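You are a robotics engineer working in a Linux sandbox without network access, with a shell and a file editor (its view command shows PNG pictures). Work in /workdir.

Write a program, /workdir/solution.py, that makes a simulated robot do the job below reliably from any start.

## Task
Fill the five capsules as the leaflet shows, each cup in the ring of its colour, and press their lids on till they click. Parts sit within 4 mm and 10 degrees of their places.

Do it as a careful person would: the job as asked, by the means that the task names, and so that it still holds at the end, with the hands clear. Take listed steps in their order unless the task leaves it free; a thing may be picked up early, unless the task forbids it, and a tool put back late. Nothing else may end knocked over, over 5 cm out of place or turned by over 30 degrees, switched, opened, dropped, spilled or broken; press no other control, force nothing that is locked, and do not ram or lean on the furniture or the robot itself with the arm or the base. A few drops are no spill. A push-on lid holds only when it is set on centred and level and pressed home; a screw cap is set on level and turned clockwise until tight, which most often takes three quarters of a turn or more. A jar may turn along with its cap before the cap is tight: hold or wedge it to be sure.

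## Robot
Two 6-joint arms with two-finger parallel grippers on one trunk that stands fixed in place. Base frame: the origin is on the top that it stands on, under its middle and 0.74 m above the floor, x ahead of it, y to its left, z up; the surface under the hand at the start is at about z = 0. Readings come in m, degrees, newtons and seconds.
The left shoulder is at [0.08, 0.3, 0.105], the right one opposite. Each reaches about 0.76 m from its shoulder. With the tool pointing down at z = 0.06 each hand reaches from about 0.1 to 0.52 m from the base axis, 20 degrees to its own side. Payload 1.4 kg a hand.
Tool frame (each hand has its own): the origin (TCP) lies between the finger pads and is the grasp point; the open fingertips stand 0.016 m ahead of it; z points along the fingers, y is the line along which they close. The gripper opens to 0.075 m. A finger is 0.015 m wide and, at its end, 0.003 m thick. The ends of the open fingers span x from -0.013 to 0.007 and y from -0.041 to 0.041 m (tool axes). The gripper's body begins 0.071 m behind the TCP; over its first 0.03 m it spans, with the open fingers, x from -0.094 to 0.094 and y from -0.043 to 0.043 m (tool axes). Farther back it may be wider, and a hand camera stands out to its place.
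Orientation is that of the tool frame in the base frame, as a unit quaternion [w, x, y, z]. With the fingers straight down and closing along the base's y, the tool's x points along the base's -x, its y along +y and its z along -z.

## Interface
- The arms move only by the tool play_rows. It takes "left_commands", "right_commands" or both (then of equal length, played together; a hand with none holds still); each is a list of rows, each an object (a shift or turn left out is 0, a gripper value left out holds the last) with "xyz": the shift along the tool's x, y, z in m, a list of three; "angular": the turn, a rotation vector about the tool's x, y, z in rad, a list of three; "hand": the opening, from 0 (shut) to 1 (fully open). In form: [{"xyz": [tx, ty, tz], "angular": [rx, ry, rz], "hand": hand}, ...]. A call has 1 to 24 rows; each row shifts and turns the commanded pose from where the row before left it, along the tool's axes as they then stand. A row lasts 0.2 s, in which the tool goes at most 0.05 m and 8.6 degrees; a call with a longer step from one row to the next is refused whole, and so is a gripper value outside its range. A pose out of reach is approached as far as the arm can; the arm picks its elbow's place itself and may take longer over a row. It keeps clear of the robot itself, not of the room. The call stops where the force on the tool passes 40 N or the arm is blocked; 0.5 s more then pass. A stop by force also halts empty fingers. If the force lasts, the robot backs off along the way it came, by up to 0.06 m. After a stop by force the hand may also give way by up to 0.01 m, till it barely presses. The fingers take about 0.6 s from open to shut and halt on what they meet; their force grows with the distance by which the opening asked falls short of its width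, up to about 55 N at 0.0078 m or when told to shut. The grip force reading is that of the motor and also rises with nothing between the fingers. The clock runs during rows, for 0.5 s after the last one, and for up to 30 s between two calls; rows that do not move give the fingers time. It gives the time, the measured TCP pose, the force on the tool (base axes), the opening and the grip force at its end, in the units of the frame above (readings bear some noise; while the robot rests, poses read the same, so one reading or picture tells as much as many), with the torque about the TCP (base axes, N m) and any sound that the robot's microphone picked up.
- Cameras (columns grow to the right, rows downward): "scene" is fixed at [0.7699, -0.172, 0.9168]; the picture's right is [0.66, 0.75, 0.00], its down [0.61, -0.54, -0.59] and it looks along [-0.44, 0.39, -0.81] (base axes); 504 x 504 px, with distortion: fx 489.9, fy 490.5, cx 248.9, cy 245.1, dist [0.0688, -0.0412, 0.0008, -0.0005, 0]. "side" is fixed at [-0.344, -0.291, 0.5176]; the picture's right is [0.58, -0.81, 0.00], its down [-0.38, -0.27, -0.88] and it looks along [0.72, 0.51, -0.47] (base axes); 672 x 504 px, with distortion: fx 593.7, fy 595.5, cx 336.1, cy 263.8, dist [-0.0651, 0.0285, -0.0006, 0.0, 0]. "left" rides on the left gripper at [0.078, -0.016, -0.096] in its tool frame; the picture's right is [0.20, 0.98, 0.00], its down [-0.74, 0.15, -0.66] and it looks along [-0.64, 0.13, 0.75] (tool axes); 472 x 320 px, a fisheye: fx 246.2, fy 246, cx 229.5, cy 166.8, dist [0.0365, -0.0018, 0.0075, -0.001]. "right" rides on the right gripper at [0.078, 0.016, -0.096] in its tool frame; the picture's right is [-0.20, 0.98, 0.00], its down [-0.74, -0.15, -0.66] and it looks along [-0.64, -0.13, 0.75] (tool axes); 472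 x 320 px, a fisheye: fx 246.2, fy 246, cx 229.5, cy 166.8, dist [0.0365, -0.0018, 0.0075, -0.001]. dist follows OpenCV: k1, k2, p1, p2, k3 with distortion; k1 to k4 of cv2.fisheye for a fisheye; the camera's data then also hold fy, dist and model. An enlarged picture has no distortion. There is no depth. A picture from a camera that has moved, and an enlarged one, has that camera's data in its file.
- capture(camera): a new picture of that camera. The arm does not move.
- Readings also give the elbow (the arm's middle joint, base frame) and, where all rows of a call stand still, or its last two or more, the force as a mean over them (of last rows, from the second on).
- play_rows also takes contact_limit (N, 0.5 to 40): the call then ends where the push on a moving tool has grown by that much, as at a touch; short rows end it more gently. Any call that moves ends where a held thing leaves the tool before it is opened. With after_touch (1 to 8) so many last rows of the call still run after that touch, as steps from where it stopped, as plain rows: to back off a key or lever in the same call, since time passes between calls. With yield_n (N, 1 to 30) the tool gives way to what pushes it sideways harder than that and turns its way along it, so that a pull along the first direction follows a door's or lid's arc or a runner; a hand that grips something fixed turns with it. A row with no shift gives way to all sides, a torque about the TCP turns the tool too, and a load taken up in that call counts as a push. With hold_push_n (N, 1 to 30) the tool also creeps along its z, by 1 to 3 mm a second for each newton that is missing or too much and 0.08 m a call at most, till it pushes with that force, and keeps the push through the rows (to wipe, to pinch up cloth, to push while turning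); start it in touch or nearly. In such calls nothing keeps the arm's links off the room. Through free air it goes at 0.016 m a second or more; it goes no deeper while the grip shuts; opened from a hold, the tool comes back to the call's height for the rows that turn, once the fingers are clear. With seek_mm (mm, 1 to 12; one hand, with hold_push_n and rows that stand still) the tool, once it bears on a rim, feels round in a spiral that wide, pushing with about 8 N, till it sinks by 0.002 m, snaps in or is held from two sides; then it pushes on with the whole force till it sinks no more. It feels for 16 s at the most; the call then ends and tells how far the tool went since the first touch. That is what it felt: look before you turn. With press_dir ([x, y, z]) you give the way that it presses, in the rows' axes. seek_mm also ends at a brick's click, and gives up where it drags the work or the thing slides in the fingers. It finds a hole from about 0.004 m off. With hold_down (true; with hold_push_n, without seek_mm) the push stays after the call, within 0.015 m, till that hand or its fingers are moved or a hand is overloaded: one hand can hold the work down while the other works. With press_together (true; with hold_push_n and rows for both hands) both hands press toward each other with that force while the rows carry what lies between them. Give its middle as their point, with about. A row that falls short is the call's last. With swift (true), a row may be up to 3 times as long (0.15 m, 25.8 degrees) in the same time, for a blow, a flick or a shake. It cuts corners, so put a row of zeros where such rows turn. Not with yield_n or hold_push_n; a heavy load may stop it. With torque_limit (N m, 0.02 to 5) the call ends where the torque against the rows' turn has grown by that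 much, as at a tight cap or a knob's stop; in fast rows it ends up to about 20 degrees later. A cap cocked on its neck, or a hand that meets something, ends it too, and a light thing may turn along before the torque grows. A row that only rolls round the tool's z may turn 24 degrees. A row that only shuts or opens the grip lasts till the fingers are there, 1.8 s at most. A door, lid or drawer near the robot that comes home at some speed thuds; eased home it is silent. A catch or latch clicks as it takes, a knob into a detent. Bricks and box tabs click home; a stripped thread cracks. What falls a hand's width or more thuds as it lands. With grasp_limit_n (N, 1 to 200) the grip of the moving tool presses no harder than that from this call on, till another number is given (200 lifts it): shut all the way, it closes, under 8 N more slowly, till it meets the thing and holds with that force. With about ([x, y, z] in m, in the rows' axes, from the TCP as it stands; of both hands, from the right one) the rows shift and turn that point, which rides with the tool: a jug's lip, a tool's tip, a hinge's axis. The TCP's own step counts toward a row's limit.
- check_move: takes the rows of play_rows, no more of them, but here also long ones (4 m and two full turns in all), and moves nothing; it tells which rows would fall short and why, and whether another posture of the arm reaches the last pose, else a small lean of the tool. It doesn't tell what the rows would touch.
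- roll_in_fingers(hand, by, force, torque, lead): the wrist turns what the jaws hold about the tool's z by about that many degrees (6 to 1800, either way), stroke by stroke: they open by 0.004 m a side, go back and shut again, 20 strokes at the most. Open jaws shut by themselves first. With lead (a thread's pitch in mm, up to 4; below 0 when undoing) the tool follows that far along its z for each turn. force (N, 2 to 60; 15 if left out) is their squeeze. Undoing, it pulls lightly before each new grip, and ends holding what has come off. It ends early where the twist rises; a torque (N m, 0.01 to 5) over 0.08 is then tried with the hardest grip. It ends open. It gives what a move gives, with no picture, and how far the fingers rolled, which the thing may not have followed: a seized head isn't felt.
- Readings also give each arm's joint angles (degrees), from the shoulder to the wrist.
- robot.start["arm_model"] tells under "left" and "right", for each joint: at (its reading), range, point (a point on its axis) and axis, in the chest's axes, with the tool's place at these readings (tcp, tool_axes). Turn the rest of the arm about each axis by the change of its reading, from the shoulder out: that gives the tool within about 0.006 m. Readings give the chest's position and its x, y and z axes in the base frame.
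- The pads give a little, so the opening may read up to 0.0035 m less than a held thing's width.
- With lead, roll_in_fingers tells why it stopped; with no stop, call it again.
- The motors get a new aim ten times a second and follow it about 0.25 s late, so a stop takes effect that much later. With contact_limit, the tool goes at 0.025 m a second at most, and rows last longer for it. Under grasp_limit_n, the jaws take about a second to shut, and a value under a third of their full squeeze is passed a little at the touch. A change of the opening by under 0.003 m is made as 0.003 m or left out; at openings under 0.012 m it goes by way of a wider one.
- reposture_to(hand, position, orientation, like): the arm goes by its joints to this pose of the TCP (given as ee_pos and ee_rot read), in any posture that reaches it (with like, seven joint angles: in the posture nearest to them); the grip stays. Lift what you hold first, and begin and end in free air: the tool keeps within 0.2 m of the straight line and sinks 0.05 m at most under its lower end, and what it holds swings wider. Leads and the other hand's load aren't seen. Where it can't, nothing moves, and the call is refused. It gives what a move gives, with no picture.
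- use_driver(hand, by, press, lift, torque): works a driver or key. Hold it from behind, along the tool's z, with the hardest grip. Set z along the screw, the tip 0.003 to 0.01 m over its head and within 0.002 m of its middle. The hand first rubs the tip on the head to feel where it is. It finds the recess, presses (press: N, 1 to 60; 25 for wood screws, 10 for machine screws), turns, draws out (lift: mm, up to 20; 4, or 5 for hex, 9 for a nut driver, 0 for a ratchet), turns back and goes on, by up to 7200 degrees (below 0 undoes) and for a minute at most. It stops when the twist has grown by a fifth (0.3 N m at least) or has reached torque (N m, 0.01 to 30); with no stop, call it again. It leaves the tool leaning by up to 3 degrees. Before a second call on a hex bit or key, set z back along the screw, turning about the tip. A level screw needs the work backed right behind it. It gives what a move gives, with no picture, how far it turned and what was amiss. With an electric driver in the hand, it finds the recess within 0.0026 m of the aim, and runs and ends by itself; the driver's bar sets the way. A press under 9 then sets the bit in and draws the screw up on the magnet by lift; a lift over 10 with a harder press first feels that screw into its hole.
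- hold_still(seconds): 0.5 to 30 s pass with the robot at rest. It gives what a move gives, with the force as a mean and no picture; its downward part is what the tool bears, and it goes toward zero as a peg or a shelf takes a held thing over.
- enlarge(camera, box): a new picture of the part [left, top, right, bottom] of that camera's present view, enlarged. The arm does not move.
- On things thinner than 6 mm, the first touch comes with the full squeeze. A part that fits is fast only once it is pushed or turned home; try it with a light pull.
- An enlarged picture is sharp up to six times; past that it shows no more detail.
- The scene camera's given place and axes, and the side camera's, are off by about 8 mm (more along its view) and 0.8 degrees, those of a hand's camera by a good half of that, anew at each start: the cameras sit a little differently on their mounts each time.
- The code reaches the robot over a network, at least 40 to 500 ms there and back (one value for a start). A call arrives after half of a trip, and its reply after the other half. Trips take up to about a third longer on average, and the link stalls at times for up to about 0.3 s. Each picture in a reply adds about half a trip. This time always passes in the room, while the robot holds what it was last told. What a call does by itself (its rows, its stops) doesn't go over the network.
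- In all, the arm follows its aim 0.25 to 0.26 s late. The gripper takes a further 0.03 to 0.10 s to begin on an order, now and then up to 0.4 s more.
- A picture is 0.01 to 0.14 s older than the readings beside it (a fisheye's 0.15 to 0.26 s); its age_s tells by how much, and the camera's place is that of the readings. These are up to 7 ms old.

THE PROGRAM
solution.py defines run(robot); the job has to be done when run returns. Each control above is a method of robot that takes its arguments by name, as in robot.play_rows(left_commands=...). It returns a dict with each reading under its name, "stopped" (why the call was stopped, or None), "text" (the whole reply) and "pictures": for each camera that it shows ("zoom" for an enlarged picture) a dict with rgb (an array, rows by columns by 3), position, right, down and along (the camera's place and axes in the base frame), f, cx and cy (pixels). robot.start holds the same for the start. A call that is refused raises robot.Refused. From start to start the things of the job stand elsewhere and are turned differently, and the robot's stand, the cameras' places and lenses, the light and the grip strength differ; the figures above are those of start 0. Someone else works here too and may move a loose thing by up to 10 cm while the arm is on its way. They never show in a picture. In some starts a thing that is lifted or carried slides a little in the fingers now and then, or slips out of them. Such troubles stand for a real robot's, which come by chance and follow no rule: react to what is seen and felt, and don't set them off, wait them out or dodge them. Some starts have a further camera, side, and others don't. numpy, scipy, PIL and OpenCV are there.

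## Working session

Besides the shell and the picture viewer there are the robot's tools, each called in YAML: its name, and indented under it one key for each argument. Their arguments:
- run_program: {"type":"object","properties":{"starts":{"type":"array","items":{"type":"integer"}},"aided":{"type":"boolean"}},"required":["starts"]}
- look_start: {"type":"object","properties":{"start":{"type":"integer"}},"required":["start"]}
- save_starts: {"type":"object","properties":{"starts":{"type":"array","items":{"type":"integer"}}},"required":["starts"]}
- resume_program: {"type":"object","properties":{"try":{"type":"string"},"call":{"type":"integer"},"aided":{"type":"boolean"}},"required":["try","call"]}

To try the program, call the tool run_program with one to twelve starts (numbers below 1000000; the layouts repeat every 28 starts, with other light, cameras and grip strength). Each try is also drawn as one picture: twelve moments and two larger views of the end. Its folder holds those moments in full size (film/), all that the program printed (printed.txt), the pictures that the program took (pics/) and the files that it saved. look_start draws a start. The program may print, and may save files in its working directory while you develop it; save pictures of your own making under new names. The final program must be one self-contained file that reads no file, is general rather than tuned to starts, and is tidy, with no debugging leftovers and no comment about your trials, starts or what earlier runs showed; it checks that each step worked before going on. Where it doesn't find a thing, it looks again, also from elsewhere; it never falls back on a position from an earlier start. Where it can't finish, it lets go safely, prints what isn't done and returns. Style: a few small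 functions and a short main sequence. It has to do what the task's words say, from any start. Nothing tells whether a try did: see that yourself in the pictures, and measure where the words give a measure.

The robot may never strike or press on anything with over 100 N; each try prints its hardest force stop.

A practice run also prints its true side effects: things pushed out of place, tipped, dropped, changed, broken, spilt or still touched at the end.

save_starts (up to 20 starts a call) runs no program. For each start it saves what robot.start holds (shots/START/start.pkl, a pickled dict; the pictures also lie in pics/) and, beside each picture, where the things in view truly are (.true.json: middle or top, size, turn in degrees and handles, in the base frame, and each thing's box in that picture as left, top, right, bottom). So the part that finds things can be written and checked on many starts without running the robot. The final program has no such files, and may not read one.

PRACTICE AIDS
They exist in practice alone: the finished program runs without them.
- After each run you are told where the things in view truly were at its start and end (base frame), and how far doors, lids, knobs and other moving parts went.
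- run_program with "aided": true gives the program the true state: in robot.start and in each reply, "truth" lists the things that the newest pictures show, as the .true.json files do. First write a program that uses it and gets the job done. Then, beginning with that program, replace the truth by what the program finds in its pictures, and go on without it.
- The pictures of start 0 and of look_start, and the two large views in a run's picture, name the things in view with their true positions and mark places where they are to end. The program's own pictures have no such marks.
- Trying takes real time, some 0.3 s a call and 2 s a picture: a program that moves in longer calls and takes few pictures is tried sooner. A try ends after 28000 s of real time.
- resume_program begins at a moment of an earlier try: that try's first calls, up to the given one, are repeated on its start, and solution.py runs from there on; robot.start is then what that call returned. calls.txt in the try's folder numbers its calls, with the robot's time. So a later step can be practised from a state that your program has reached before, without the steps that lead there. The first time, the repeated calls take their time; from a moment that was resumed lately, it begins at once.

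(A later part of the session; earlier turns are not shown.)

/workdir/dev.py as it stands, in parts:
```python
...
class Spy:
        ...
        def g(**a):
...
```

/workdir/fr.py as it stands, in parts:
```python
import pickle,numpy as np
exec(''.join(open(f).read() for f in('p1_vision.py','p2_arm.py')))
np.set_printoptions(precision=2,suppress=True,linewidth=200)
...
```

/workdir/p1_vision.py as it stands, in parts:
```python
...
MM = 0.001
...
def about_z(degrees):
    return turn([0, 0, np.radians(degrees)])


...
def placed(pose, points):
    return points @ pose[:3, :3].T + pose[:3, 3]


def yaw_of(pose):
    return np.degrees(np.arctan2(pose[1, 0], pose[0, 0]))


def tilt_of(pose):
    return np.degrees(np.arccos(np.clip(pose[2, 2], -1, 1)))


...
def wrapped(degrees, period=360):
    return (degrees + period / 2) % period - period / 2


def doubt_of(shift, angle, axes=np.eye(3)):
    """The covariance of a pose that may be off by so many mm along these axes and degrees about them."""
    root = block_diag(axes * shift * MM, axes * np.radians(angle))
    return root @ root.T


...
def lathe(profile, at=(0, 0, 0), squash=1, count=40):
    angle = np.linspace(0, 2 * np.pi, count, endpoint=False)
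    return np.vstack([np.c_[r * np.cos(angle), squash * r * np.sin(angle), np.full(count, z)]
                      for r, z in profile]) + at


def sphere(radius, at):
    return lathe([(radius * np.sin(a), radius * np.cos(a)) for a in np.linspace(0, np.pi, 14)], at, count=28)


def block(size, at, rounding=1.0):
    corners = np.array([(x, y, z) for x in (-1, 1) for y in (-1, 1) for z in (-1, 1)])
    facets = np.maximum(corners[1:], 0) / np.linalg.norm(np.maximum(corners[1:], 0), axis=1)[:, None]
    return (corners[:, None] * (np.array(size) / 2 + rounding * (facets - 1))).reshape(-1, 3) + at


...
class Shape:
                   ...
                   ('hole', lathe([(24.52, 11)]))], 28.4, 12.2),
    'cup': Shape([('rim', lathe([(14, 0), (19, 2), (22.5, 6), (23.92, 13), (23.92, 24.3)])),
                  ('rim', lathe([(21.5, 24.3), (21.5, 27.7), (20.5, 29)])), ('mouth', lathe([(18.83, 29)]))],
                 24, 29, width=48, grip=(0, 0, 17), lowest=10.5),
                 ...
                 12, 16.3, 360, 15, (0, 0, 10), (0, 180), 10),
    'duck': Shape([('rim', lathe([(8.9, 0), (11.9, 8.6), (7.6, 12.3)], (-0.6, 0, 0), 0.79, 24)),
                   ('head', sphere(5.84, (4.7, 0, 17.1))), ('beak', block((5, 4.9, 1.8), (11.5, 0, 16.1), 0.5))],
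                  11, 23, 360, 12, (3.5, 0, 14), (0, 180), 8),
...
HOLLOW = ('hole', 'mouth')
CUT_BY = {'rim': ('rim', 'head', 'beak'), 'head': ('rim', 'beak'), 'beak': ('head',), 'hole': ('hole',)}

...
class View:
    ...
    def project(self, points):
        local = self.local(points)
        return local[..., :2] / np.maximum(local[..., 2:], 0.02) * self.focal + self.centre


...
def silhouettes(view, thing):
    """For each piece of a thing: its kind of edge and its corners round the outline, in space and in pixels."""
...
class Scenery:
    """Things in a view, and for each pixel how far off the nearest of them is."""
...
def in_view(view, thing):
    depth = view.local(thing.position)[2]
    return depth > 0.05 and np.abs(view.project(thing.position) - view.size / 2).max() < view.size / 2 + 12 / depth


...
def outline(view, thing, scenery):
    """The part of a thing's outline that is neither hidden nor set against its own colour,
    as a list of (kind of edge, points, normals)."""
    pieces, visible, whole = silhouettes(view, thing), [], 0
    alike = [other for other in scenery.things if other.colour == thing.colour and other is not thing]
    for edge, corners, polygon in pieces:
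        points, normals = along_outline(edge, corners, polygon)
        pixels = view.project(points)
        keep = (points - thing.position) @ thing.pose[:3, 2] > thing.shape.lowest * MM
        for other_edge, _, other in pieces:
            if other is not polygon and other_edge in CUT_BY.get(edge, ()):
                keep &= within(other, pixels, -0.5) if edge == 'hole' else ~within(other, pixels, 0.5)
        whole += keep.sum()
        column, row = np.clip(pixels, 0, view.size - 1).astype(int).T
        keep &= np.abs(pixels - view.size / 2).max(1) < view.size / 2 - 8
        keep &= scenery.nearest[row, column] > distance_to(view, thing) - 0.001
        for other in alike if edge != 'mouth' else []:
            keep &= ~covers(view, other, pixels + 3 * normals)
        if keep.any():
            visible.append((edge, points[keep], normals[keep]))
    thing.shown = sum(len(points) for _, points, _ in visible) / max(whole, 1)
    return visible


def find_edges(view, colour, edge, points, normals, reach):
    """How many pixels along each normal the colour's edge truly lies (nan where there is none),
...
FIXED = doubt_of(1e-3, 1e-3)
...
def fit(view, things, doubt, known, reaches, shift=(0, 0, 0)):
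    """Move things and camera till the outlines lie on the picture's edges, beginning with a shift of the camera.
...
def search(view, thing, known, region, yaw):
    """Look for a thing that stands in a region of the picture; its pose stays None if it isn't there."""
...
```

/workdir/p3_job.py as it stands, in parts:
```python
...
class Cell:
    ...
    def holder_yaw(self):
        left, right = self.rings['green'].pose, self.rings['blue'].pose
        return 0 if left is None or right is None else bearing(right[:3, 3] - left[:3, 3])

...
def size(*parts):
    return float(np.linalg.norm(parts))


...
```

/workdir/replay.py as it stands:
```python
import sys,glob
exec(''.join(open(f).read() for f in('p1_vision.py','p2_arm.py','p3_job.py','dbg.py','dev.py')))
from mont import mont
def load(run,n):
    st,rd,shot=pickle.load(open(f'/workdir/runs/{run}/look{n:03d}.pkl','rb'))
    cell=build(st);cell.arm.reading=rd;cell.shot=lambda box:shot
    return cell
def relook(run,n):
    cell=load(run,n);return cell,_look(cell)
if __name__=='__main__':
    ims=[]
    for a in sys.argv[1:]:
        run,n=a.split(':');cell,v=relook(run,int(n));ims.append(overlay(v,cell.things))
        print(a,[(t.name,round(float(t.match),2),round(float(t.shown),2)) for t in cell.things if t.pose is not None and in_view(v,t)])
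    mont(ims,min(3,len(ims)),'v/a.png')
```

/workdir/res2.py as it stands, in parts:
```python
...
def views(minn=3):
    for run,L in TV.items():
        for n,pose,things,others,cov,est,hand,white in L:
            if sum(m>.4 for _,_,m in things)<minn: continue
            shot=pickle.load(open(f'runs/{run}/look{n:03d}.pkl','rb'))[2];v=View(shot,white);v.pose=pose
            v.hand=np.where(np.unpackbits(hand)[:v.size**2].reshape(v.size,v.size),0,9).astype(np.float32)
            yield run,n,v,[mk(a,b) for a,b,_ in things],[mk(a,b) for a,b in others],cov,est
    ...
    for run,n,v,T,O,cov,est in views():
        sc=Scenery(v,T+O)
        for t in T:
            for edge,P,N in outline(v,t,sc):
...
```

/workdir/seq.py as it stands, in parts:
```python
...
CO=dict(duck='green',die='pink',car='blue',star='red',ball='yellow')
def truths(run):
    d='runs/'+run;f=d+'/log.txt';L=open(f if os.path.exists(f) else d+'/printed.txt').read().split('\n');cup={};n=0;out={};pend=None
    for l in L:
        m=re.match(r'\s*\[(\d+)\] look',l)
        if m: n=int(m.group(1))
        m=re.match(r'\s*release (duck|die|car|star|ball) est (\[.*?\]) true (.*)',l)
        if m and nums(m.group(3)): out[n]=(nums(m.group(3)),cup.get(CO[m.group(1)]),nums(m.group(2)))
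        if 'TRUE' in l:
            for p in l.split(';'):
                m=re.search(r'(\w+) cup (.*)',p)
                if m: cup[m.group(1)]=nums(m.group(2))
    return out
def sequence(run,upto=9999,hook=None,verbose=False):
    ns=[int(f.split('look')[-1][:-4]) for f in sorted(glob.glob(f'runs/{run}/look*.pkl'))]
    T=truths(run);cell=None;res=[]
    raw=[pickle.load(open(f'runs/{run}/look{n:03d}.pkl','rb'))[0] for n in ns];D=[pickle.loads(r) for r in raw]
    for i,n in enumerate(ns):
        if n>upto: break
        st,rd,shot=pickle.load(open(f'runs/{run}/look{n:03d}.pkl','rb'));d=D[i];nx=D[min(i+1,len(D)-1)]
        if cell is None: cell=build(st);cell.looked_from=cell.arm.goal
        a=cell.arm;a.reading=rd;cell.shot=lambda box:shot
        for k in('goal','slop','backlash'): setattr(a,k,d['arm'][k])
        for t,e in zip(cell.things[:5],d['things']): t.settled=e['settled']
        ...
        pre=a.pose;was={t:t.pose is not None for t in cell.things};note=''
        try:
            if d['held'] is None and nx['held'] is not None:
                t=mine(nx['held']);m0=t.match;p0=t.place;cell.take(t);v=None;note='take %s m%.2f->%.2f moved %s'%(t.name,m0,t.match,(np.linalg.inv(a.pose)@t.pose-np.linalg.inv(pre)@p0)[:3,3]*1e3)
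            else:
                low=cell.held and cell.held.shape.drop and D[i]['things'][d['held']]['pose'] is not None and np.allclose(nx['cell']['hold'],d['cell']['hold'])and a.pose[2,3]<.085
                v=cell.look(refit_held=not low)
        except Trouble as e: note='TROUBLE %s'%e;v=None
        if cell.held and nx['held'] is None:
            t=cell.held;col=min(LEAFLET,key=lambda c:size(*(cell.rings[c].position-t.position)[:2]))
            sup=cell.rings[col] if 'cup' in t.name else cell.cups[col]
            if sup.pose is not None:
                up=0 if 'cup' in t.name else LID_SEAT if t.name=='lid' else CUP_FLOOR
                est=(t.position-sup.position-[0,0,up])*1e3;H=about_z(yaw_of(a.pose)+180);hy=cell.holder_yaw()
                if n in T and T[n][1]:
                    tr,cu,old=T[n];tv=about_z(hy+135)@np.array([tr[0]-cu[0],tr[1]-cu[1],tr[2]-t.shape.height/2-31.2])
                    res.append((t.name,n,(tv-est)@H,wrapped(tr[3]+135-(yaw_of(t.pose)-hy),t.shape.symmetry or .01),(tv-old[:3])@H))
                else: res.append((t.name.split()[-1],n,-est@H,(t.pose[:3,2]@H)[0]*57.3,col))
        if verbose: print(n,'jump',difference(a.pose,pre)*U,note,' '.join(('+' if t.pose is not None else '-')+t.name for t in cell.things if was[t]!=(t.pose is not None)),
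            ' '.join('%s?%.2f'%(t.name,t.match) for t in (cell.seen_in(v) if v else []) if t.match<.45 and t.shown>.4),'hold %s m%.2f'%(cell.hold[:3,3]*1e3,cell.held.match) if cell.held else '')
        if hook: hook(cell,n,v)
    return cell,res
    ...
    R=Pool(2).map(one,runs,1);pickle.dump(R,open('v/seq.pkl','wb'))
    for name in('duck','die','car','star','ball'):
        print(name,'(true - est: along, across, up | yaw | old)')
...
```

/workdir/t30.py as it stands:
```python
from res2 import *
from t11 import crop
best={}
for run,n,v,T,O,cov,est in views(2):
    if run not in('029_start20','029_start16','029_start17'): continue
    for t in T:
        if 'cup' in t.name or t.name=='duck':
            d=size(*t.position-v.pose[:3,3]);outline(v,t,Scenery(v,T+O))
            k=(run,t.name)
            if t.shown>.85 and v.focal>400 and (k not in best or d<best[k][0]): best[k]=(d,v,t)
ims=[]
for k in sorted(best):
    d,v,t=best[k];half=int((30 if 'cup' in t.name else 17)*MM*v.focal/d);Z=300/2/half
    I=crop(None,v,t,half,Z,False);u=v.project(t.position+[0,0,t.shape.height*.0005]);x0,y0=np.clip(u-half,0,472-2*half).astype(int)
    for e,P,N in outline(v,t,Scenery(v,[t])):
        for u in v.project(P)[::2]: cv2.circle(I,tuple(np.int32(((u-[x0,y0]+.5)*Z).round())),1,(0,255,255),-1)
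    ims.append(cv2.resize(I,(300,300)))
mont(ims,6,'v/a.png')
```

View /workdir/v/a.png

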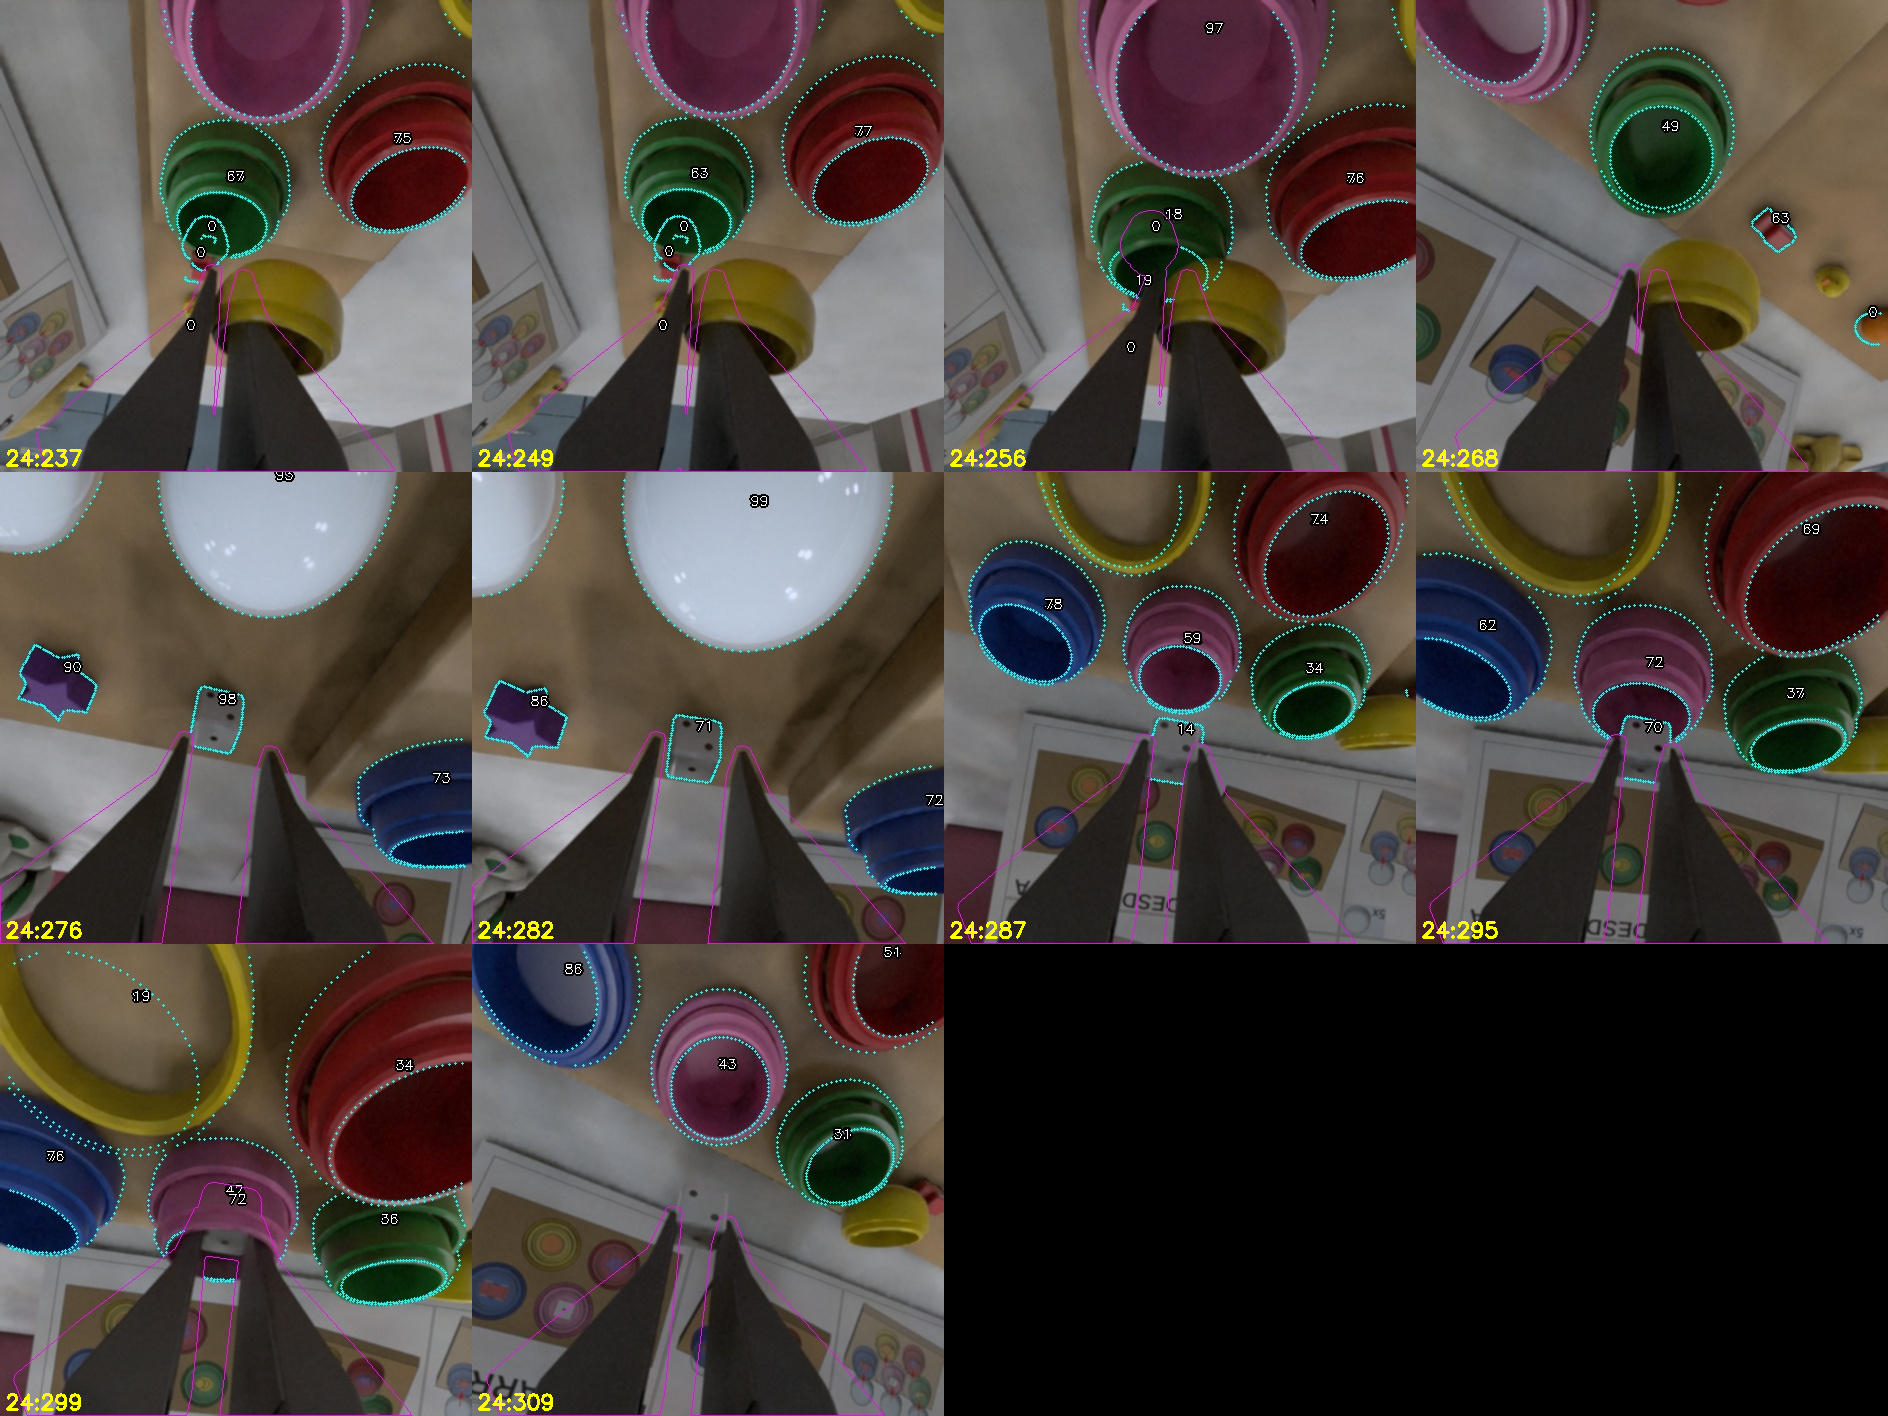

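```bash
cd /workdir; rm v/a.png; sed -i 's/ and v.focal>400//; s/t.shown>.85/t.shown>.75/' t30.py; python3 t30.py && echo ok
```

```text
ok
```

View /workdir/v/a.png

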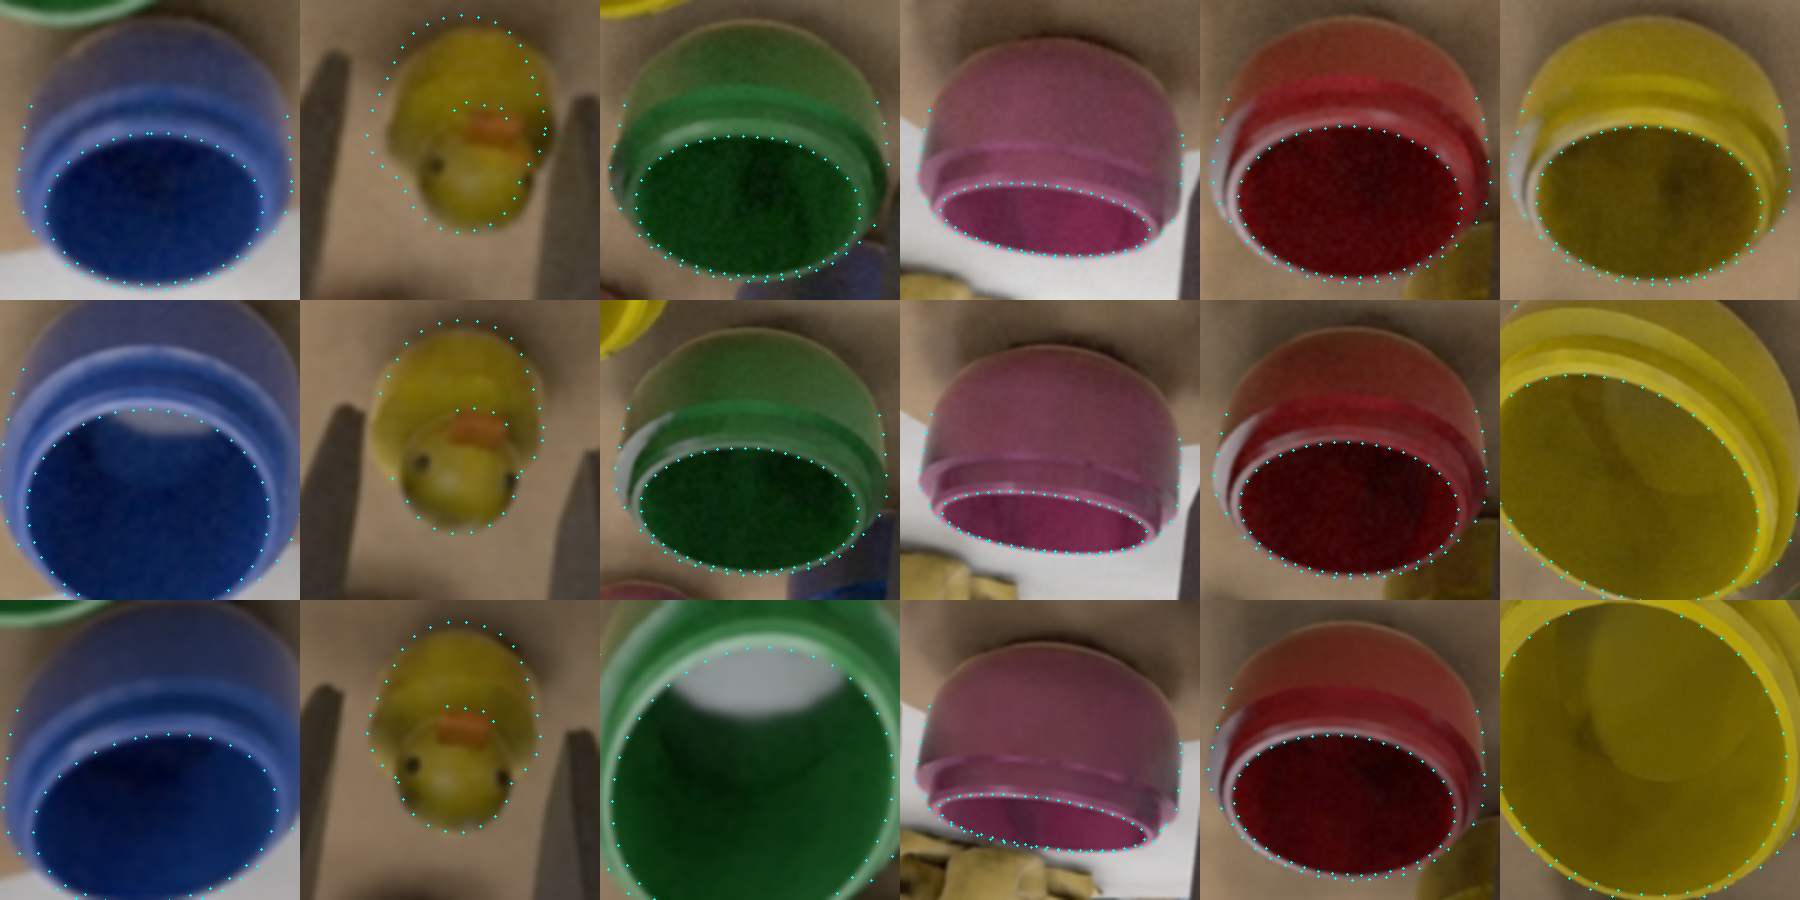

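```bash
cd /workdir; python3 - <<'E'
s=open('p1_vision.py').read()
def rep(a,b):
    global s
    assert s.count(a)>=1,a
    s=s.replace(a,b)
rep("('rim', lathe([(21.5, 24.3), (21.5, 27.7), (20.5, 29)]))","('lip', lathe([(21.5, 24.3), (21.5, 27.7), (20.5, 29)]))")
rep("CUT_BY = {'rim': ('rim', 'head', 'beak'),","CUT_BY = {'rim': ('rim', 'lip', 'head', 'beak'),")
rep("    for edge, corners, polygon in pieces:\n        points, normals = along_outline","    for edge, corners, polygon in pieces:\n        if edge == 'lip':       # too shiny to show a true edge\n            continue\n        points, normals = along_outline")
open('p1_vision.py','w').write(s)
s=open('res2.py').read()
rep("        sc=Scenery(v,T+O)\n","        fit(v,T,block_diag(*[FIXED]*len(T),doubt_of(5,1.5)),T+O,(5,4,3,3));sc=Scenery(v,T+O)\n")
open('res2.py','w').write(s)
E
cat > res3.py <<'E'
import pickle,numpy as np,sys,re
R={k:np.array(v) for k,v in pickle.load(open('v/resid.pkl','rb')).items()}
for k in sorted(R,key=lambda k:k.split()[-2:]):
  if len(sys.argv)>1 and not re.search(sys.argv[1],k): continue
  for e0,e1 in((0,40),(40,90)):
    r=R[k];r=r[(r[:,5]>e0)&(r[:,5]<=e1)];a=np.abs(np.degrees(np.arctan2(r[:,1],r[:,0])));s='%-16s el>%2d'%(k,e0)
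    if len(r)<300: continue
    for lo in range(0,180,30):
        m=(a>=lo)&(a<lo+30);o=r[m,3];g=np.isfinite(o)
        s+='|%+.2f z%2.0f'%(np.median(o[g]),np.median(r[m,2])) if g.sum()>40 else '|         '
    print(s)
E
export OMP_NUM_THREADS=1; python3 res2.py; python3 res3.py 'cup|duck|lid|ball|star|car'
```

```text
ball rim         el> 0|-0.01 z22|-0.03 z21|-0.05 z17|-0.04 z 8|+0.21 z 3|+0.39 z 1
ball rim         el>40|-0.05 z21|-0.05 z19|-0.01 z16|+0.04 z10|+0.11 z 5|+0.18 z 5
car rim          el> 0|-0.06 z16|-0.03 z15|+0.04 z10|-0.06 z 7|-0.21 z 4|-0.22 z 4
car rim          el>40|-0.03 z16|-0.07 z15|+0.04 z 9|-0.01 z 7|-0.08 z 4|+0.08 z 4
yellow cup mouth el> 0|+0.09 z29|-0.02 z29|-0.02 z29|+0.14 z29|+0.22 z29|+0.25 z29
yellow cup mouth el>40|+0.01 z29|-0.00 z29|+0.02 z29|+0.10 z29|+0.05 z29|+0.01 z29
red cup mouth    el>40|+0.11 z29|+0.11 z29|+0.10 z29|+0.15 z29|+0.11 z29|+0.03 z29
green cup mouth  el>40|+0.24 z29|+0.23 z29|+0.18 z29|+0.18 z29|+0.11 z29|+0.05 z29
pink cup mouth   el> 0|+0.13 z29|+0.05 z29|-0.01 z29|+0.23 z29|+0.32 z29|+0.35 z29
pink cup mouth   el>40|-0.01 z29|-0.02 z29|+0.11 z29|+0.51 z29|+0.51 z29|+0.47 z29
blue cup mouth   el> 0|+0.22 z29|+0.05 z29|-0.06 z29|+0.07 z29|+0.06 z29|+0.15 z29
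blue cup mouth   el>40|+0.12 z29|+0.02 z29|+0.10 z29|+0.23 z29|+0.16 z29|+0.17 z29
yellow cup rim   el> 0|         |         |-0.03 z24|-0.23 z17|         |         
yellow cup rim   el>40|+0.06 z24|+0.01 z24|+0.02 z24|+0.08 z20|+0.06 z13|         
red cup rim      el>40|+0.03 z24|+0.04 z24|+0.02 z24|-0.12 z18|+0.16 z13|         
green cup rim    el>40|         |+0.05 z24|-0.06 z24|-0.30 z18|         |         
pink cup rim     el> 0|         |         |-0.12 z24|-0.30 z17|         |         
pink cup rim     el>40|         |         |+0.01 z24|-0.53 z17|         |         
blue cup rim     el> 0|         |         |-0.17 z24|-0.06 z17|         |         
blue cup rim     el>40|         |         |-0.18 z24|-0.31 z17|         |         
duck beak        el>40|         |         |         |+0.01 z16|-0.45 z15|-0.19 z15
duck head        el> 0|         |         |         |+0.12 z20|-0.03 z20|-0.03 z22
duck head        el>40|         |-0.07 z20|+0.05 z20|-0.04 z19|-0.18 z21|         
duck rim         el> 0|         |+0.22 z 9|-0.54 z 9|+0.26 z 4|-0.44 z 0|-0.36 z 0
duck rim         el>40|+0.18 z 9|-0.10 z 9|-0.52 z 9|-0.26 z 5|-0.22 z 0|-0.47 z 0
lid shell        el> 0|         |-0.14 z20|+0.02 z17|+0.05 z 4|+0.07 z 0|+0.08 z 0
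lid shell        el>40|+0.04 z17|+0.04 z17|+0.03 z15|-0.01 z 9|+0.03 z 0|+0.07 z 0
star rim         el> 0|+0.12 z14|+0.04 z14|-0.03 z14|-0.06 z 6|+0.05 z 0|+0.01 z-0
star rim         el>40|+0.04 z14|+0.01 z14|-0.07 z11|-0.11 z 3|+0.02 z 0|+0.00 z-0
```

```bash
cd /workdir; cat > t31.py <<'E'
from res2 import *
from scipy.optimize import least_squares
def duck(p):
    r0,x0,s0,r1,x1,s1,z1,r2,x2,s2,z2,hr,hx,hz,bx,bz=p
    body=np.vstack([lathe([(r0,0)],(x0,0,0),s0,24),lathe([(r1,z1)],(x1,0,0),s1,24),lathe([(r2,z2)],(x2,0,0),s2,24)])
    return Shape([('rim',body),('head',sphere(hr,(hx,0,hz))),('beak',block((5,4.9,1.8),(bx,0,bz),.5))],11,23,360,12)
p=np.array([8.9,-.6,.79,11.9,-.6,.79,8.6,7.6,-.6,.79,12.3,5.84,4.7,17.1,11.5,16.1]);p0=p.copy()
V=[]
for run,n,v,T,O,cov,est in views(2):
    d=[t for t in T if t.name=='duck']
    if not d or run in('029_start24',) or n>240: continue
    oth=[t for t in T if t is not d[0] and in_view(v,t)]
    if len(oth)<2: continue
    fit(v,T,block_diag(*[FIXED]*len(T),doubt_of(5,1.5)),T+O,(5,4,3,3))
    if d[0].match>.4 and d[0].shown>.5: V.append((v,d[0],T+O))
print(len(V))
def sd(poly,px):
    side=np.roll(poly,-1,0)-poly;nrm=side[:,::-1]*(1,-1)/(np.linalg.norm(side,axis=1)[:,None]+1e-9)
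    return (px@nrm.T-(poly*nrm).sum(1)).max(1)
for it in range(3):
    E=[]
    for v,t,K in V:
        t.shape=duck(p)
        for e,P,N in outline(v,t,Scenery(v,K)):
            off,_=find_edges(v,t.colour,e,P,N,4);g=np.isfinite(off)
            if g.any(): E.append((v,t,e,(v.project(P)+off[:,None]*N)[g]))
    def f(q):
        S=duck(q);out=[];cache={}
        for v,t,e,px in E:
            if id(v) not in cache: t.shape=S;cache[id(v)]={a:c for a,b,c in silhouettes(v,t)}
            out.append(sd(cache[id(v)][e],px))
        return np.concatenate(out+[(q-p0)*np.array([1,1,10,1,1,10,1,1,1,10,1,1,1,1,1,1])*2])
    r=least_squares(f,p,loss='soft_l1',f_scale=.5,diff_step=1e-3,max_nfev=12);print(np.abs(f(p)).mean().round(3),np.abs(r.fun).mean().round(3));p=r.x;print(p.round(2).tolist())
E
export OMP_NUM_THREADS=1; time python3 t31.py
```

```text
97
0.937 0.812
[8.66, -0.59, 0.78, 12.47, 0.45, 0.72, 9.28, 7.58, -0.74, 0.64, 12.6, 5.76, 4.84, 17.2, 11.48, 16.58]
0.826 0.823
[8.68, -0.67, 0.78, 12.72, 0.65, 0.71, 9.28, 7.55, -0.66, 0.65, 12.67, 5.78, 4.86, 17.18, 11.5, 16.58]
0.817 0.817
[8.56, -0.67, 0.79, 12.84, 0.74, 0.7, 9.25, 7.5, -0.69, 0.64, 12.69, 5.78, 4.86, 17.19, 11.48, 16.56]
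real	0m35.726s
user	0m32.825s
sys	0m2.217s
```

```bash
cd /workdir; python3 - <<'E'
s=open('p1_vision.py').read()
def rep(a,b):
    global s
    assert s.count(a)>=1,a
    s=s.replace(a,b)
rep("(23.92, 13), (23.92, 24.3)","(23.65, 13), (23.9, 24.3)")
rep("(18.83, 29)","(18.72, 29)")
rep("lathe([(8.9, 0), (11.9, 8.6), (7.6, 12.3)], (-0.6, 0, 0), 0.79, 24)","lathe([(8.6, 0), (11.9, 9), (6.8, 12.6)], (-0.6, 0, 0), 0.765, 24)")
rep("sphere(5.84, (4.7, 0, 17.1))), ('beak', block((5, 4.9, 1.8), (11.5, 0, 16.1), 0.5))","sphere(5.8, (4.8, 0, 17.2))), ('beak', block((5, 4.9, 1.8), (11.5, 0, 16.5), 0.5))")
open('p1_vision.py','w').write(s)
E
export OMP_NUM_THREADS=1 OPENBLAS_NUM_THREADS=1; time python3 seq.py 029;  grep -h MAP v/seq_029*.txt | sed 's/ ring//g; s/ cup/C/g; s/  */ /g; s/\[ /[/g' | cut -c106-230
```

```text
duck (true - est: along, across, up | yaw | old)
   start10 240 [0.9 1.1 1.7] +44 [-3.4  3.5 -0.3]
   start16 267 [-3.1  0.3  1.5] +1 [-4.4 -1.1  3.9]
   start17 208 [ 0.4 -0.6 -0.5] -3 [-1.2 -0.9 -0.2]
   start18 224 [-0.6 -1.9  1.2] -1 [-0.9 -2.1  0.9]
   start20 255 [-0.7 -0.5 -1. ] -1 [-2.9 -1.4  0.1]
   start23 249 [-0.9 -0.7  0.9] -1 [-0.8 -0.7  0.7]
   start24 259 [-62.4 116.8 -26.9] +1 [149.8  -4.  -27.3]
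   start6 239 [ 0.5 -0.6  0.2] -1 [-0.8 -1.4  0.6]
die (true - est: along, across, up | yaw | old)
   start10 272 [-0.2 -0.2 -1.2] -0 [-0.8 -0.  -0.9]
   start16 314 [-1.7 -0.3  1.3] -0 [-1.7  0.3  0.9]
   start17 239 [ 0.  -0.2 -0.6] +1 [-0.2 -0.5 -0.1]
   start18 259 [-1.1 -1.   0.2] +1 [-0.4 -0.8  0.4]
   start20 291 [ 0.8 -1.  -1.1] -1 [-1.6 -1.   0.2]
   start23 278 [-1.5 -0.3 -0.5] -0 [ 0.2 -0.4 -1.1]
   start24 300 [-1.3 -0.9  0.1] +2 [ 0.4 -0.3 -0.6]
   start6 271 [-0.8  0.1 -0.1] -0 [-1.   0.7 -0.3]
car (true - est: along, across, up | yaw | old)
   start10 304 [-0.3 -0.3  1.3] -0 [ 0.8 -1.6  1.7]
   start16 359 [-3.7 -1.1  2.5] -1 [-1.1 -0.4  1.6]
   start17 273 [ 0.4 -0.5  0.2] -1 [-1.7 -0.6  2.4]
   start18 290 [ 0.2 -0.3 -0.3] -2 [-0.  -0.8  1. ]
   start20 324 [ 1.  -2.  -1.6] -2 [ 0.3 -2.7  0.6]
   start23 320 [-0.7 -0.1  1. ] +2 [-0.6 -0.1  2. ]
   start6 307 [-0.8  0.8  2.1] +2 [1.3 0.3 1.4]
star (true - est: along, across, up | yaw | old)
   start10 334 [ 2.2  0.2 -1.9] -0 [ 1.1  0.1 -1. ]
   start16 395 [-0.6  0.4  0.5] +0 [ 0.8  0.7 -0.2]
   start17 308 [ 2.   0.1 -0.8] +0 [ 3.1  0.5 -1.2]
   start18 331 [0.3 1.  0.1] +0 [ 2.2  2.3 -0.6]
   start20 356 [ 4.8  2.5 -4.1] -1 [ 4.9  2.6 -3. ]
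   start23 348 [ 0.4  0.6 -0.1] -1 [ 1.4  1.  -0.2]
   start24 382 [0.5 0.2 0.5] +1 [ 1.9 -0.1 -0.3]
   start6 340 [-0.3 -0.2  0.5] +0 [ 1.3  0.1 -0.1]
ball (true - est: along, across, up | yaw | old)
   start10 378 [-0.7 -0.1 -1.2] -0 [ 1.2  0.6 -2.2]
   start16 437 [-2.5 -0.2  1.1] -0 [0.3 0.5 1.1]
   start17 339 [ 0.5  0.2 -0.1] +0 [ 2.2  0.1 -0.2]
   start18 374 [-1.  -0.1  0.4] +0 [ 0.4 -1.3 -0.3]
   start20 396 [ 1.5 -0.2 -0.3] +0 [2.  0.7 0.5]
   start23 386 [ 0.2 -0.4  0.1] +0 [ 7.1  2.2 -4.5]
   start24 431 [-127.5 -135.4    0.4] -0 [-126.2 -136.5    0.2]
   start6 388 [-0.4 -0.4  0.7] +0 [ 1.7  0.4 -0.1]
cup (seat - est, pitch)
   start10 [ -0.6 0.8 -12.7]-2 [ 2.5 -0.5 -13.3]+0 [ 3.3 0.9 -14.4]+1 [ 1.7 1.6 -13.9]+0 [ 2.6 0.8 -13.1]+1
   start16 [ 1. -0.7 -14.7]-1 [ 0.4 -0.4 -13.4]-1 [ 2.1 0.6 -15. ]+1 [ 0.3 -0.1 -14. ]+1 [ 2.3 -0.8 -13.8]+1
   start17 [ 1.4 -1.4 -14. ]-1 [ 3.9 -0.9 -11.5]+0 [ 5.3 -0.3 -15. ]+1 [ 2.3 -0.8 -14.8]+1 [ 1.8 -1.4 -11.5]-0
   start18 [ 0.1 -2.3 -13.1]-1 [ 3.1 -0.3 -12.2]+0 [ 4.2 0.1 -14.1]+0 [ 1.7 -0.2 -13.5]+0 [ 2.8 -1.2 -14.1]-0
   start20 [ 1.7 -0.4 -12.8]-1 [ 3.4 0.9 -13.5]-0 [ 8.9 -0.2 -16. ]+1 [ 5.2 -0.6 -14.6]+1 [ 4.9 -1.5 -15.4]+0
   start23 [ 0.6 0.5 -12.9]-1 [ 0.2 0.8 -10.8]+0 [ 1.7 -0. -12. ]-0 [ 1.8 0.6 -13.7]+1 [ 1.7 0.4 -13.5]+0
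   start24 [ 0.5 -1.4 -13.6]-1 [ 3.2 -1.8 -12.9]-0 [ 6.2 -0.3 -13.8]+1 [ -2.5 -1.7 -10. ]-1 [ 3.2 -1.4 -13.6]+1
   start6 [ 0.4 0.4 -14.4]+0 [ 1.7 -0.4 -11.6]-0 [ 3.5 0.4 -14.9]+1 [ 2.5 -0.6 -14.7]+1 [ 1.7 -1.1 -13.4]-0
lid (seat - est, pitch)
   start10 [ 1. 1.4 -1.7]-0
   start16 [-1.4 -1.3 -1.9]-2 [ 1.6 -1.5 -3.5]+3 [-1. -0.3 0.5]-3 [-2.4 -0.5 0.8]-1 [-0.9 -0.8 -0.6]+1
   start17 [ 2.9 0.7 -1.8]+0 [ 1.4 0.4 -2. ]+0 [ 2.6 -1.1 -1.9]-0 [-0.5 -0.7 -1.5]-1 [ 1.3 0.3 -3.1]+5
   start18 [ 1.6 -1.2 -1.2]-1 [-1.4 -0.8 -3.2]-1 [ 0.4 -1.5 -1.7]+1 [-0.2 -1. -0.6]+1 [115.1 41.8 41.7]+3 [ 24. -10. -44.5]+4
   start20 [ 2.6 -0.6 -2.6]+2 [ 1.8 0.6 -2. ]+2 [ 0.6 -0.4 -2.6]+2 [ 3.6 0.7 -3. ]+1
   start23 [ 1.8 0.7 -2.1]-1 [ 0.2 0.4 -1. ]-0 [ 0.9 -0.3 -0.8]-1 [ 0.1 -0.4 -0.6]+0 [ 2.4 0.5 -5.6]+4
   start24 [-1.7 -1.8 -0.2]-2
   start6 [ 0.9 -0.9 -1.5]-1 [-1.4 -2.1 -2.3]-1 [ 0.5 -1.3 -0.8]-1 [-1.1 -1.4 0.3]+1
 pinkC [-344.6 39.4]; blueC [-344.3 -37.4]; greenC [-281.7 -37.8]; yellowC [-219.6 -38. ]; redC [-157.5 -38. ]; lid [360.5 23
; pinkC [-346.9 39.7]; blueC [-346.9 -37.7]; greenC [-283.2 -38. ]; yellowC [-220.7 -38. ]; redC [-157.7 -38.3]; lid [343.9 -
; pinkC [-344.7 39.4]; blueC [-344.7 -37.2]; greenC [-282. -37.7]; yellowC [-219.8 -37.9]; redC [-157.5 -38. ]; lid [218.9 -3
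]; pinkC [-345.9 39.6]; blueC [-345.8 -37.4]; greenC [-282.6 -37.7]; yellowC [-220.1 -37.9]; redC [-157.5 -38. ]; lid [343.4 
 pinkC [-343.8 38.7]; blueC [-344.3 -37.5]; greenC [-281.8 -37.9]; yellowC [-219.7 -38.1]; redC [-157.5 -38.1]; lid [156.8 -3
; pinkC [-345.6 39.5]; blueC [-345.2 -37.6]; greenC [-282.1 -37.9]; yellowC [-219.9 -38. ]; redC [-157.5 -38.1]; lid [344.4 -
 pinkC [-345.9 39.8]; blueC [-346. -37.3]; greenC [-282.5 -37.8]; yellowC [-220.1 -38. ]; redC [-157.4 -38.1]; lid [344.7 38.
 pinkC [-345.1 39.1]; blueC [-344.6 -38. ]; greenC [-281.9 -38.3]; yellowC [-219.6 -38.4]; redC [-157.4 -38.3]; lid [289.2 -5
real	3m20.984s
user	6m15.894s
sys	0m5.727s
```

```bash
cd /workdir; python3 - <<'E'
import pickle
f=open('runs/029_start20/log.pkl','rb')
while True:
    n,k,a,r=pickle.load(f)
    if n in(154,356):
        t=r.get('truth');print(n,k,type(t),[ (x['name'],x['centre'],x['tilt']) for x in (t['things'] if isinstance(t,dict) else t)])
    if n>356: break
E
sed 's/  */ /g' v/seq_029_start20.txt | cut -c1-150 | awk '$1>326 && $1<360';  sed 's/  */ /g' v/seq_029_start16.txt | cut -c1-150 | awk '$1>316 && $1<362'
```

```text
154 enlarge <class 'list'> [('capsule holder', [0.368, 0.142, 0.024], 0), ('green capsule cup', [0.439, 0.168, 0.043], 0), ('toy duck', [0.549, 0.269, 0.017], 0), ('pink capsule cup', [0.39, 0.119, 0.043], 0), ('toy die', [0.284, 0.004, 0.015], 0), ('blue capsule cup', [0.337, 0.077, 0.059], 1), ('toy car', [0.506, 0.226, 0.014], 0), ('red capsule cup', [0.452, 0.279, 0.021], 0), ('star eraser', [0.241, -0.041, 0.014], 0), ('yellow capsule cup', [0.496, 0.323, 0.021], 0), ('bouncy ball', [0.593, 0.313, 0.017], 0), ('clear capsule lid', [0.152, -0.128, 0.019], 0), ('clear capsule lid', [0.23, 0.057, 0.019], 0), ('clear capsule lid', [0.186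, 0.013, 0.019], 0), ('clear capsule lid', [0.142, -0.03, 0.019], 0), ('clear capsule lid', [0.098, -0.074, 0.019], 0)]
356 enlarge <class 'list'> [('capsule holder', [0.368, 0.142, 0.024], 0), ('green capsule cup', [0.44, 0.167, 0.043], 0), ('toy duck', [0.438, 0.165, 0.042], 0), ('pink capsule cup', [0.39, 0.118, 0.043], 0), ('toy die', [0.387, 0.12, 0.04], 0), ('blue capsule cup', [0.341, 0.073, 0.044], 6), ('toy car', [0.342, 0.07, 0.04], 6), ('red capsule cup', [0.371, 0.188, 0.043], 1), ('star eraser', [0.372, 0.188, 0.056], 1), ('yellow capsule cup', [0.321, 0.139, 0.043], 0), ('bouncy ball', [0.593, 0.313, 0.017], 0), ('clear capsule lid', [0.152, -0.128, 0.019], 0), ('clear capsule lid', [0.23, 0.057, 0.019], 0), ('clear capsule lid', [0.186, 0.013, 0.019], 0), ('clear capsule lid', [0.142, -0.03, 0.019], 0), ('clear capsule lid', [0.098, -0.074, 0.019], 0)]
333 jump [ 0.5 1.5 -0.2 -0.3 0.1 0.2] 
338 jump [-0.2 0.3 0.9 -0.2 0.1 -0.4] 
340 jump [ 0.8 0.5 -0.1 -0.2 0.4 -0. ] 
342 jump [ 0.7 0.3 -0.2 0. -0.1 0. ] 
344 jump [-0.2 -0.2 -0. 0.1 -0. -0. ] take star m0.93->0.93 moved [-0.1 -0.2 0. ] hold [ 2.4 -1. 22.8] m0.93
347 jump [-0.3 0.4 0.6 0.3 -0.7 0. ] red cup?0.40 hold [ 1.9 -1.3 21.5] m0.95
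349 jump [ 0.1 0.9 -0.1 0.3 -0.1 0.1] blue cup?0.31 hold [ 1.9 -1.2 21.5] m0.95
353 jump [-0.1 -0.4 0.2 -0. -0. 0. ] blue cup?0.36 hold [ 1.9 -1.3 21.5] m0.80
355 jump [ 0.3 0.6 -0.1 0. -0.1 0.1] blue cup?0.34 hold [ 1.9 -1.3 21.5] m0.80
356 jump [-0. 0.2 -0. -0. -0. 0. ] blue cup?0.34 hold [ 1.9 -1.3 21.5] m0.80
323 jump [0.7 0.7 1.1 0.2 0.2 1.9] 
328 jump [ 0.8 2. 0.1 0. 0.1 -0.7] 
330 jump [ 0.2 0.2 0.6 0.3 -0.3 -0.1] 
335 jump [-0. 0.7 -0.2 -0.1 -0.4 -0.3] 
338 jump [ 0.4 -2. 0.1 0.1 -0.1 -0.2] 
342 jump [ 0.1 0.2 0.5 0. -0.1 -0.2] 
347 jump [-0.1 0.8 0.5 -0.1 -0.1 0. ] 
349 jump [-0.1 -0.4 -0.1 0. 0. 0. ] take car m0.74->0.71 moved [-0.4 0.9 0. ] hold [ 2.4 1.2 25.7] m0.71
352 jump [-2.4 0. 1.5 -0.6 -0.5 -0.1] hold [ 2.5 1.3 25.9] m0.64
355 jump [ 1.6 2. -0.2 0.3 0.1 0.2] hold [ 2.7 1.3 26.3] m0.47
357 jump [ 0.1 0.4 -0.1 0.1 0.1 -0. ] hold [ 2.7 1.3 26.3] m0.47
359 jump [ 0. 0. -0.2 0.2 -0. -0.2] hold [ 2.7 1.3 26.3] m0.47
```

```bash
cd /workdir; python3 - <<'E'
s=open('seq.py').read()
a=s.index("def truths");b=s.index("def sequence")
s=s[:a]+'''def truths(run):
    out={};f=open(f'runs/{run}/log.pkl','rb')
    while True:
        try: n,k,a,r=pickle.load(f)
        except EOFError: return out
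        if k=='enlarge' and r.get('truth'): out[n]=r['truth']
def err_of(cell,T):
    """true - est of the held thing relative to the cups/holder"""
    t=cell.held;w=t.name.split();C=[x for x in T if w[0] in x['name'] and w[-1] in x['name']];H=[x for x in T if 'holder' in x['name']]
    if not C or not H: return None
    x=max(C,key=lambda x:x['centre'][2]);hy=cell.holder_yaw();M=about_z(hy-H[0]['yaw'])
    o=cell.rings['pink'].position-about_z(hy)@[0,.032,0];ref=np.array(H[0]['centre'])
    if size(*(t.position-o)[:2])>.11: return None
    if 'cup' not in t.name:
        d=[(np.array(y['centre']),cell.cups[y['name'].split()[0]]) for y in T if 'cup' in y['name'] and y['centre'][2]>.04 and cell.cups[y['name'].split()[0]].settled]
        if len(d)<3: return None
        ref=np.mean([a for a,b in d],0);o=np.mean([b.position for a,b in d],0)
    tv=M@((np.array(x['centre'])-ref)*(1,1,0))+o*(1,1,0)+(0,0,x['centre'][2]);hh={'duck':22,'ball':23.2,'star':15,'car':16,'die':18}.get(t.name,t.shape.height)
    e=(tv-placed(t.pose,np.array([0,0,hh*MM/2])))@about_z(yaw_of(cell.arm.pose)+180)*1e3
    return np.r_[e,wrapped(x['yaw']-H[0]['yaw']-yaw_of(t.pose)+hy,t.shape.symmetry or .01),x['tilt'],tilt_of(t.pose)]
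'''+s[b:]
a=s.index("        if cell.held and nx['held'] is None:");b=s.index("        if verbose")
s=s[:a]+'''        if cell.held and n in T:
            e=err_of(cell,T[n])
            if e is not None: acc.append(e);note+=' err %s'%e
        if cell.held and (nx['held'] is None or i==len(ns)-1):
            if acc: res.append((cell.held.name.split()[-1],n,np.median(acc[:5],0),np.median(acc[-2:],0)))
            acc=[]
'''+s[b:]
s=s.replace("cell=None;res=[]","cell=None;res=[];acc=[]")
a=s.index("    for name in('duck'")
s=s[:a]+'''    for name in('cup','duck','die','car','star','ball','lid'):
        print(name,'(true - est: along, across, up, yaw)');A=[]
        for run,res in R:
            L=[r for r in res if r[0]==name];A+=[r[2] for r in L if abs(r[2][:3]).max()<12]
            bad=[r for r in L if size(*r[2][:2])>1.6 or abs(r[2][3])>4]
            if bad: print('  ',run[4:],' '.join('%d%s'%(r[1],re.sub(r'\\s+',' ',str(r[2]))) for r in bad))
        if A: print('   n',len(A),'mean',np.mean(A,0)[:4],'sd',np.std(A,0)[:4])
'''
open('seq.py','w').write(s)
E
export OMP_NUM_THREADS=1 OPENBLAS_NUM_THREADS=1; time python3 seq.py 029
```

```text
cup (true - est: along, across, up, yaw)
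   start16 93[-2. 0.3 0.3 0. 1. 0.8] 126[-2.2 0.2 0.6 0. 1.5 0.9]
   start18 100[-2.1 -0.2 0.2 0. 1. 0.5] 134[-1.7 -0.4 -0.2 0. 1. 0.7]
   start23 102[-2.3 0. 0.1 -0. 1. 0.5]
   start24 92[-2.2 -0.3 -0.3 -0. 0.5 0.6] 150[-1.5 -1.4 1.8 -0. 0.5 0.6]
   n 40 mean [-0.7 -0.2 -0.1 -0. ] sd [0.9 0.4 0.6 0. ]
duck (true - est: along, across, up, yaw)
   start10 240[ 0.6 1.5 2. 44.5 39. 1.6]
   start16 267[-1.9 -0.5 2. 0.6 2. 2.6]
   n 7 mean [-0.2 -0.4  0.9  5.6] sd [ 0.9  0.8  0.8 15.9]
die (true - est: along, across, up, yaw)
   start16 314[-1.7 -0.7 0.7 0.1 1. 0.6]
   start20 291[ 1.6 -0.4 -0.8 -0.4 2. 1.1]
   start24 300[-1.7 -0.8 0.1 0.7 2. 0.8]
   n 8 mean [-0.5 -0.3 -0.1 -0. ] sd [1.  0.4 0.5 0.4]
car (true - est: along, across, up, yaw)
   start16 359[-2.6 -0.4 2.6 -0.3 3. 1.9]
   n 7 mean [-0.3 -0.2  0.5 -0.4] sd [1.2 0.5 1.2 1.6]
star (true - est: along, across, up, yaw)
   start10 334[ 2.2 0.8 -2.3 0.3 1. 1.2]
   start17 308[ 1.7 0.3 -1.3 0.3 1. 1.1]
   start20 356[ 3.1 0.8 -2.3 -0.8 1. 1. ]
   n 8 mean [ 0.9  0.5 -0.8 -0.1] sd [1.2 0.2 1.  0.5]
ball (true - est: along, across, up, yaw)
   start20 396[ 1.5 -0.8 -0.3 -0. 1. 0.8]
   n 8 mean [-0.1 -0.2  0.1  0. ] sd [0.8 0.4 0.6 0. ]
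lid (true - est: along, across, up, yaw)
   start16 704[-1.6 -0.4 1.6 0. 1. 1.3]
   start17 377[ 1.8 0.6 -1.9 0. 1. 1.1] 428[ 1.6 0.4 -2.1 -0. 1. 0.5] 475[ 1.8 0.6 -1.6 0. 1. 1.4] 532[ 1.6 0.3 -2.9 0. 2. 2. ]
   start18 655[-61.6 -94.5 -42.8 -0. 3. 3.1]
   start20 440[ 2.5 0.1 -2.8 0. 2. 2.3] 543[ 2.7 -0.2 -3.2 0. 2. 2.6] 596[ 3.1 -0. -2.4 0. 2. 1.9] 645[ 2.7 -0. -2.6 -0. 2. 1.9] 767[ 2.3 -0.3 -2.8 -0. 6. 6. ]
   n 32 mean [ 0.6 -0.1 -1.   0. ] sd [1.2 0.4 1.2 0. ]
real	3m20.166s
user	6m16.089s
sys	0m5.413s
```

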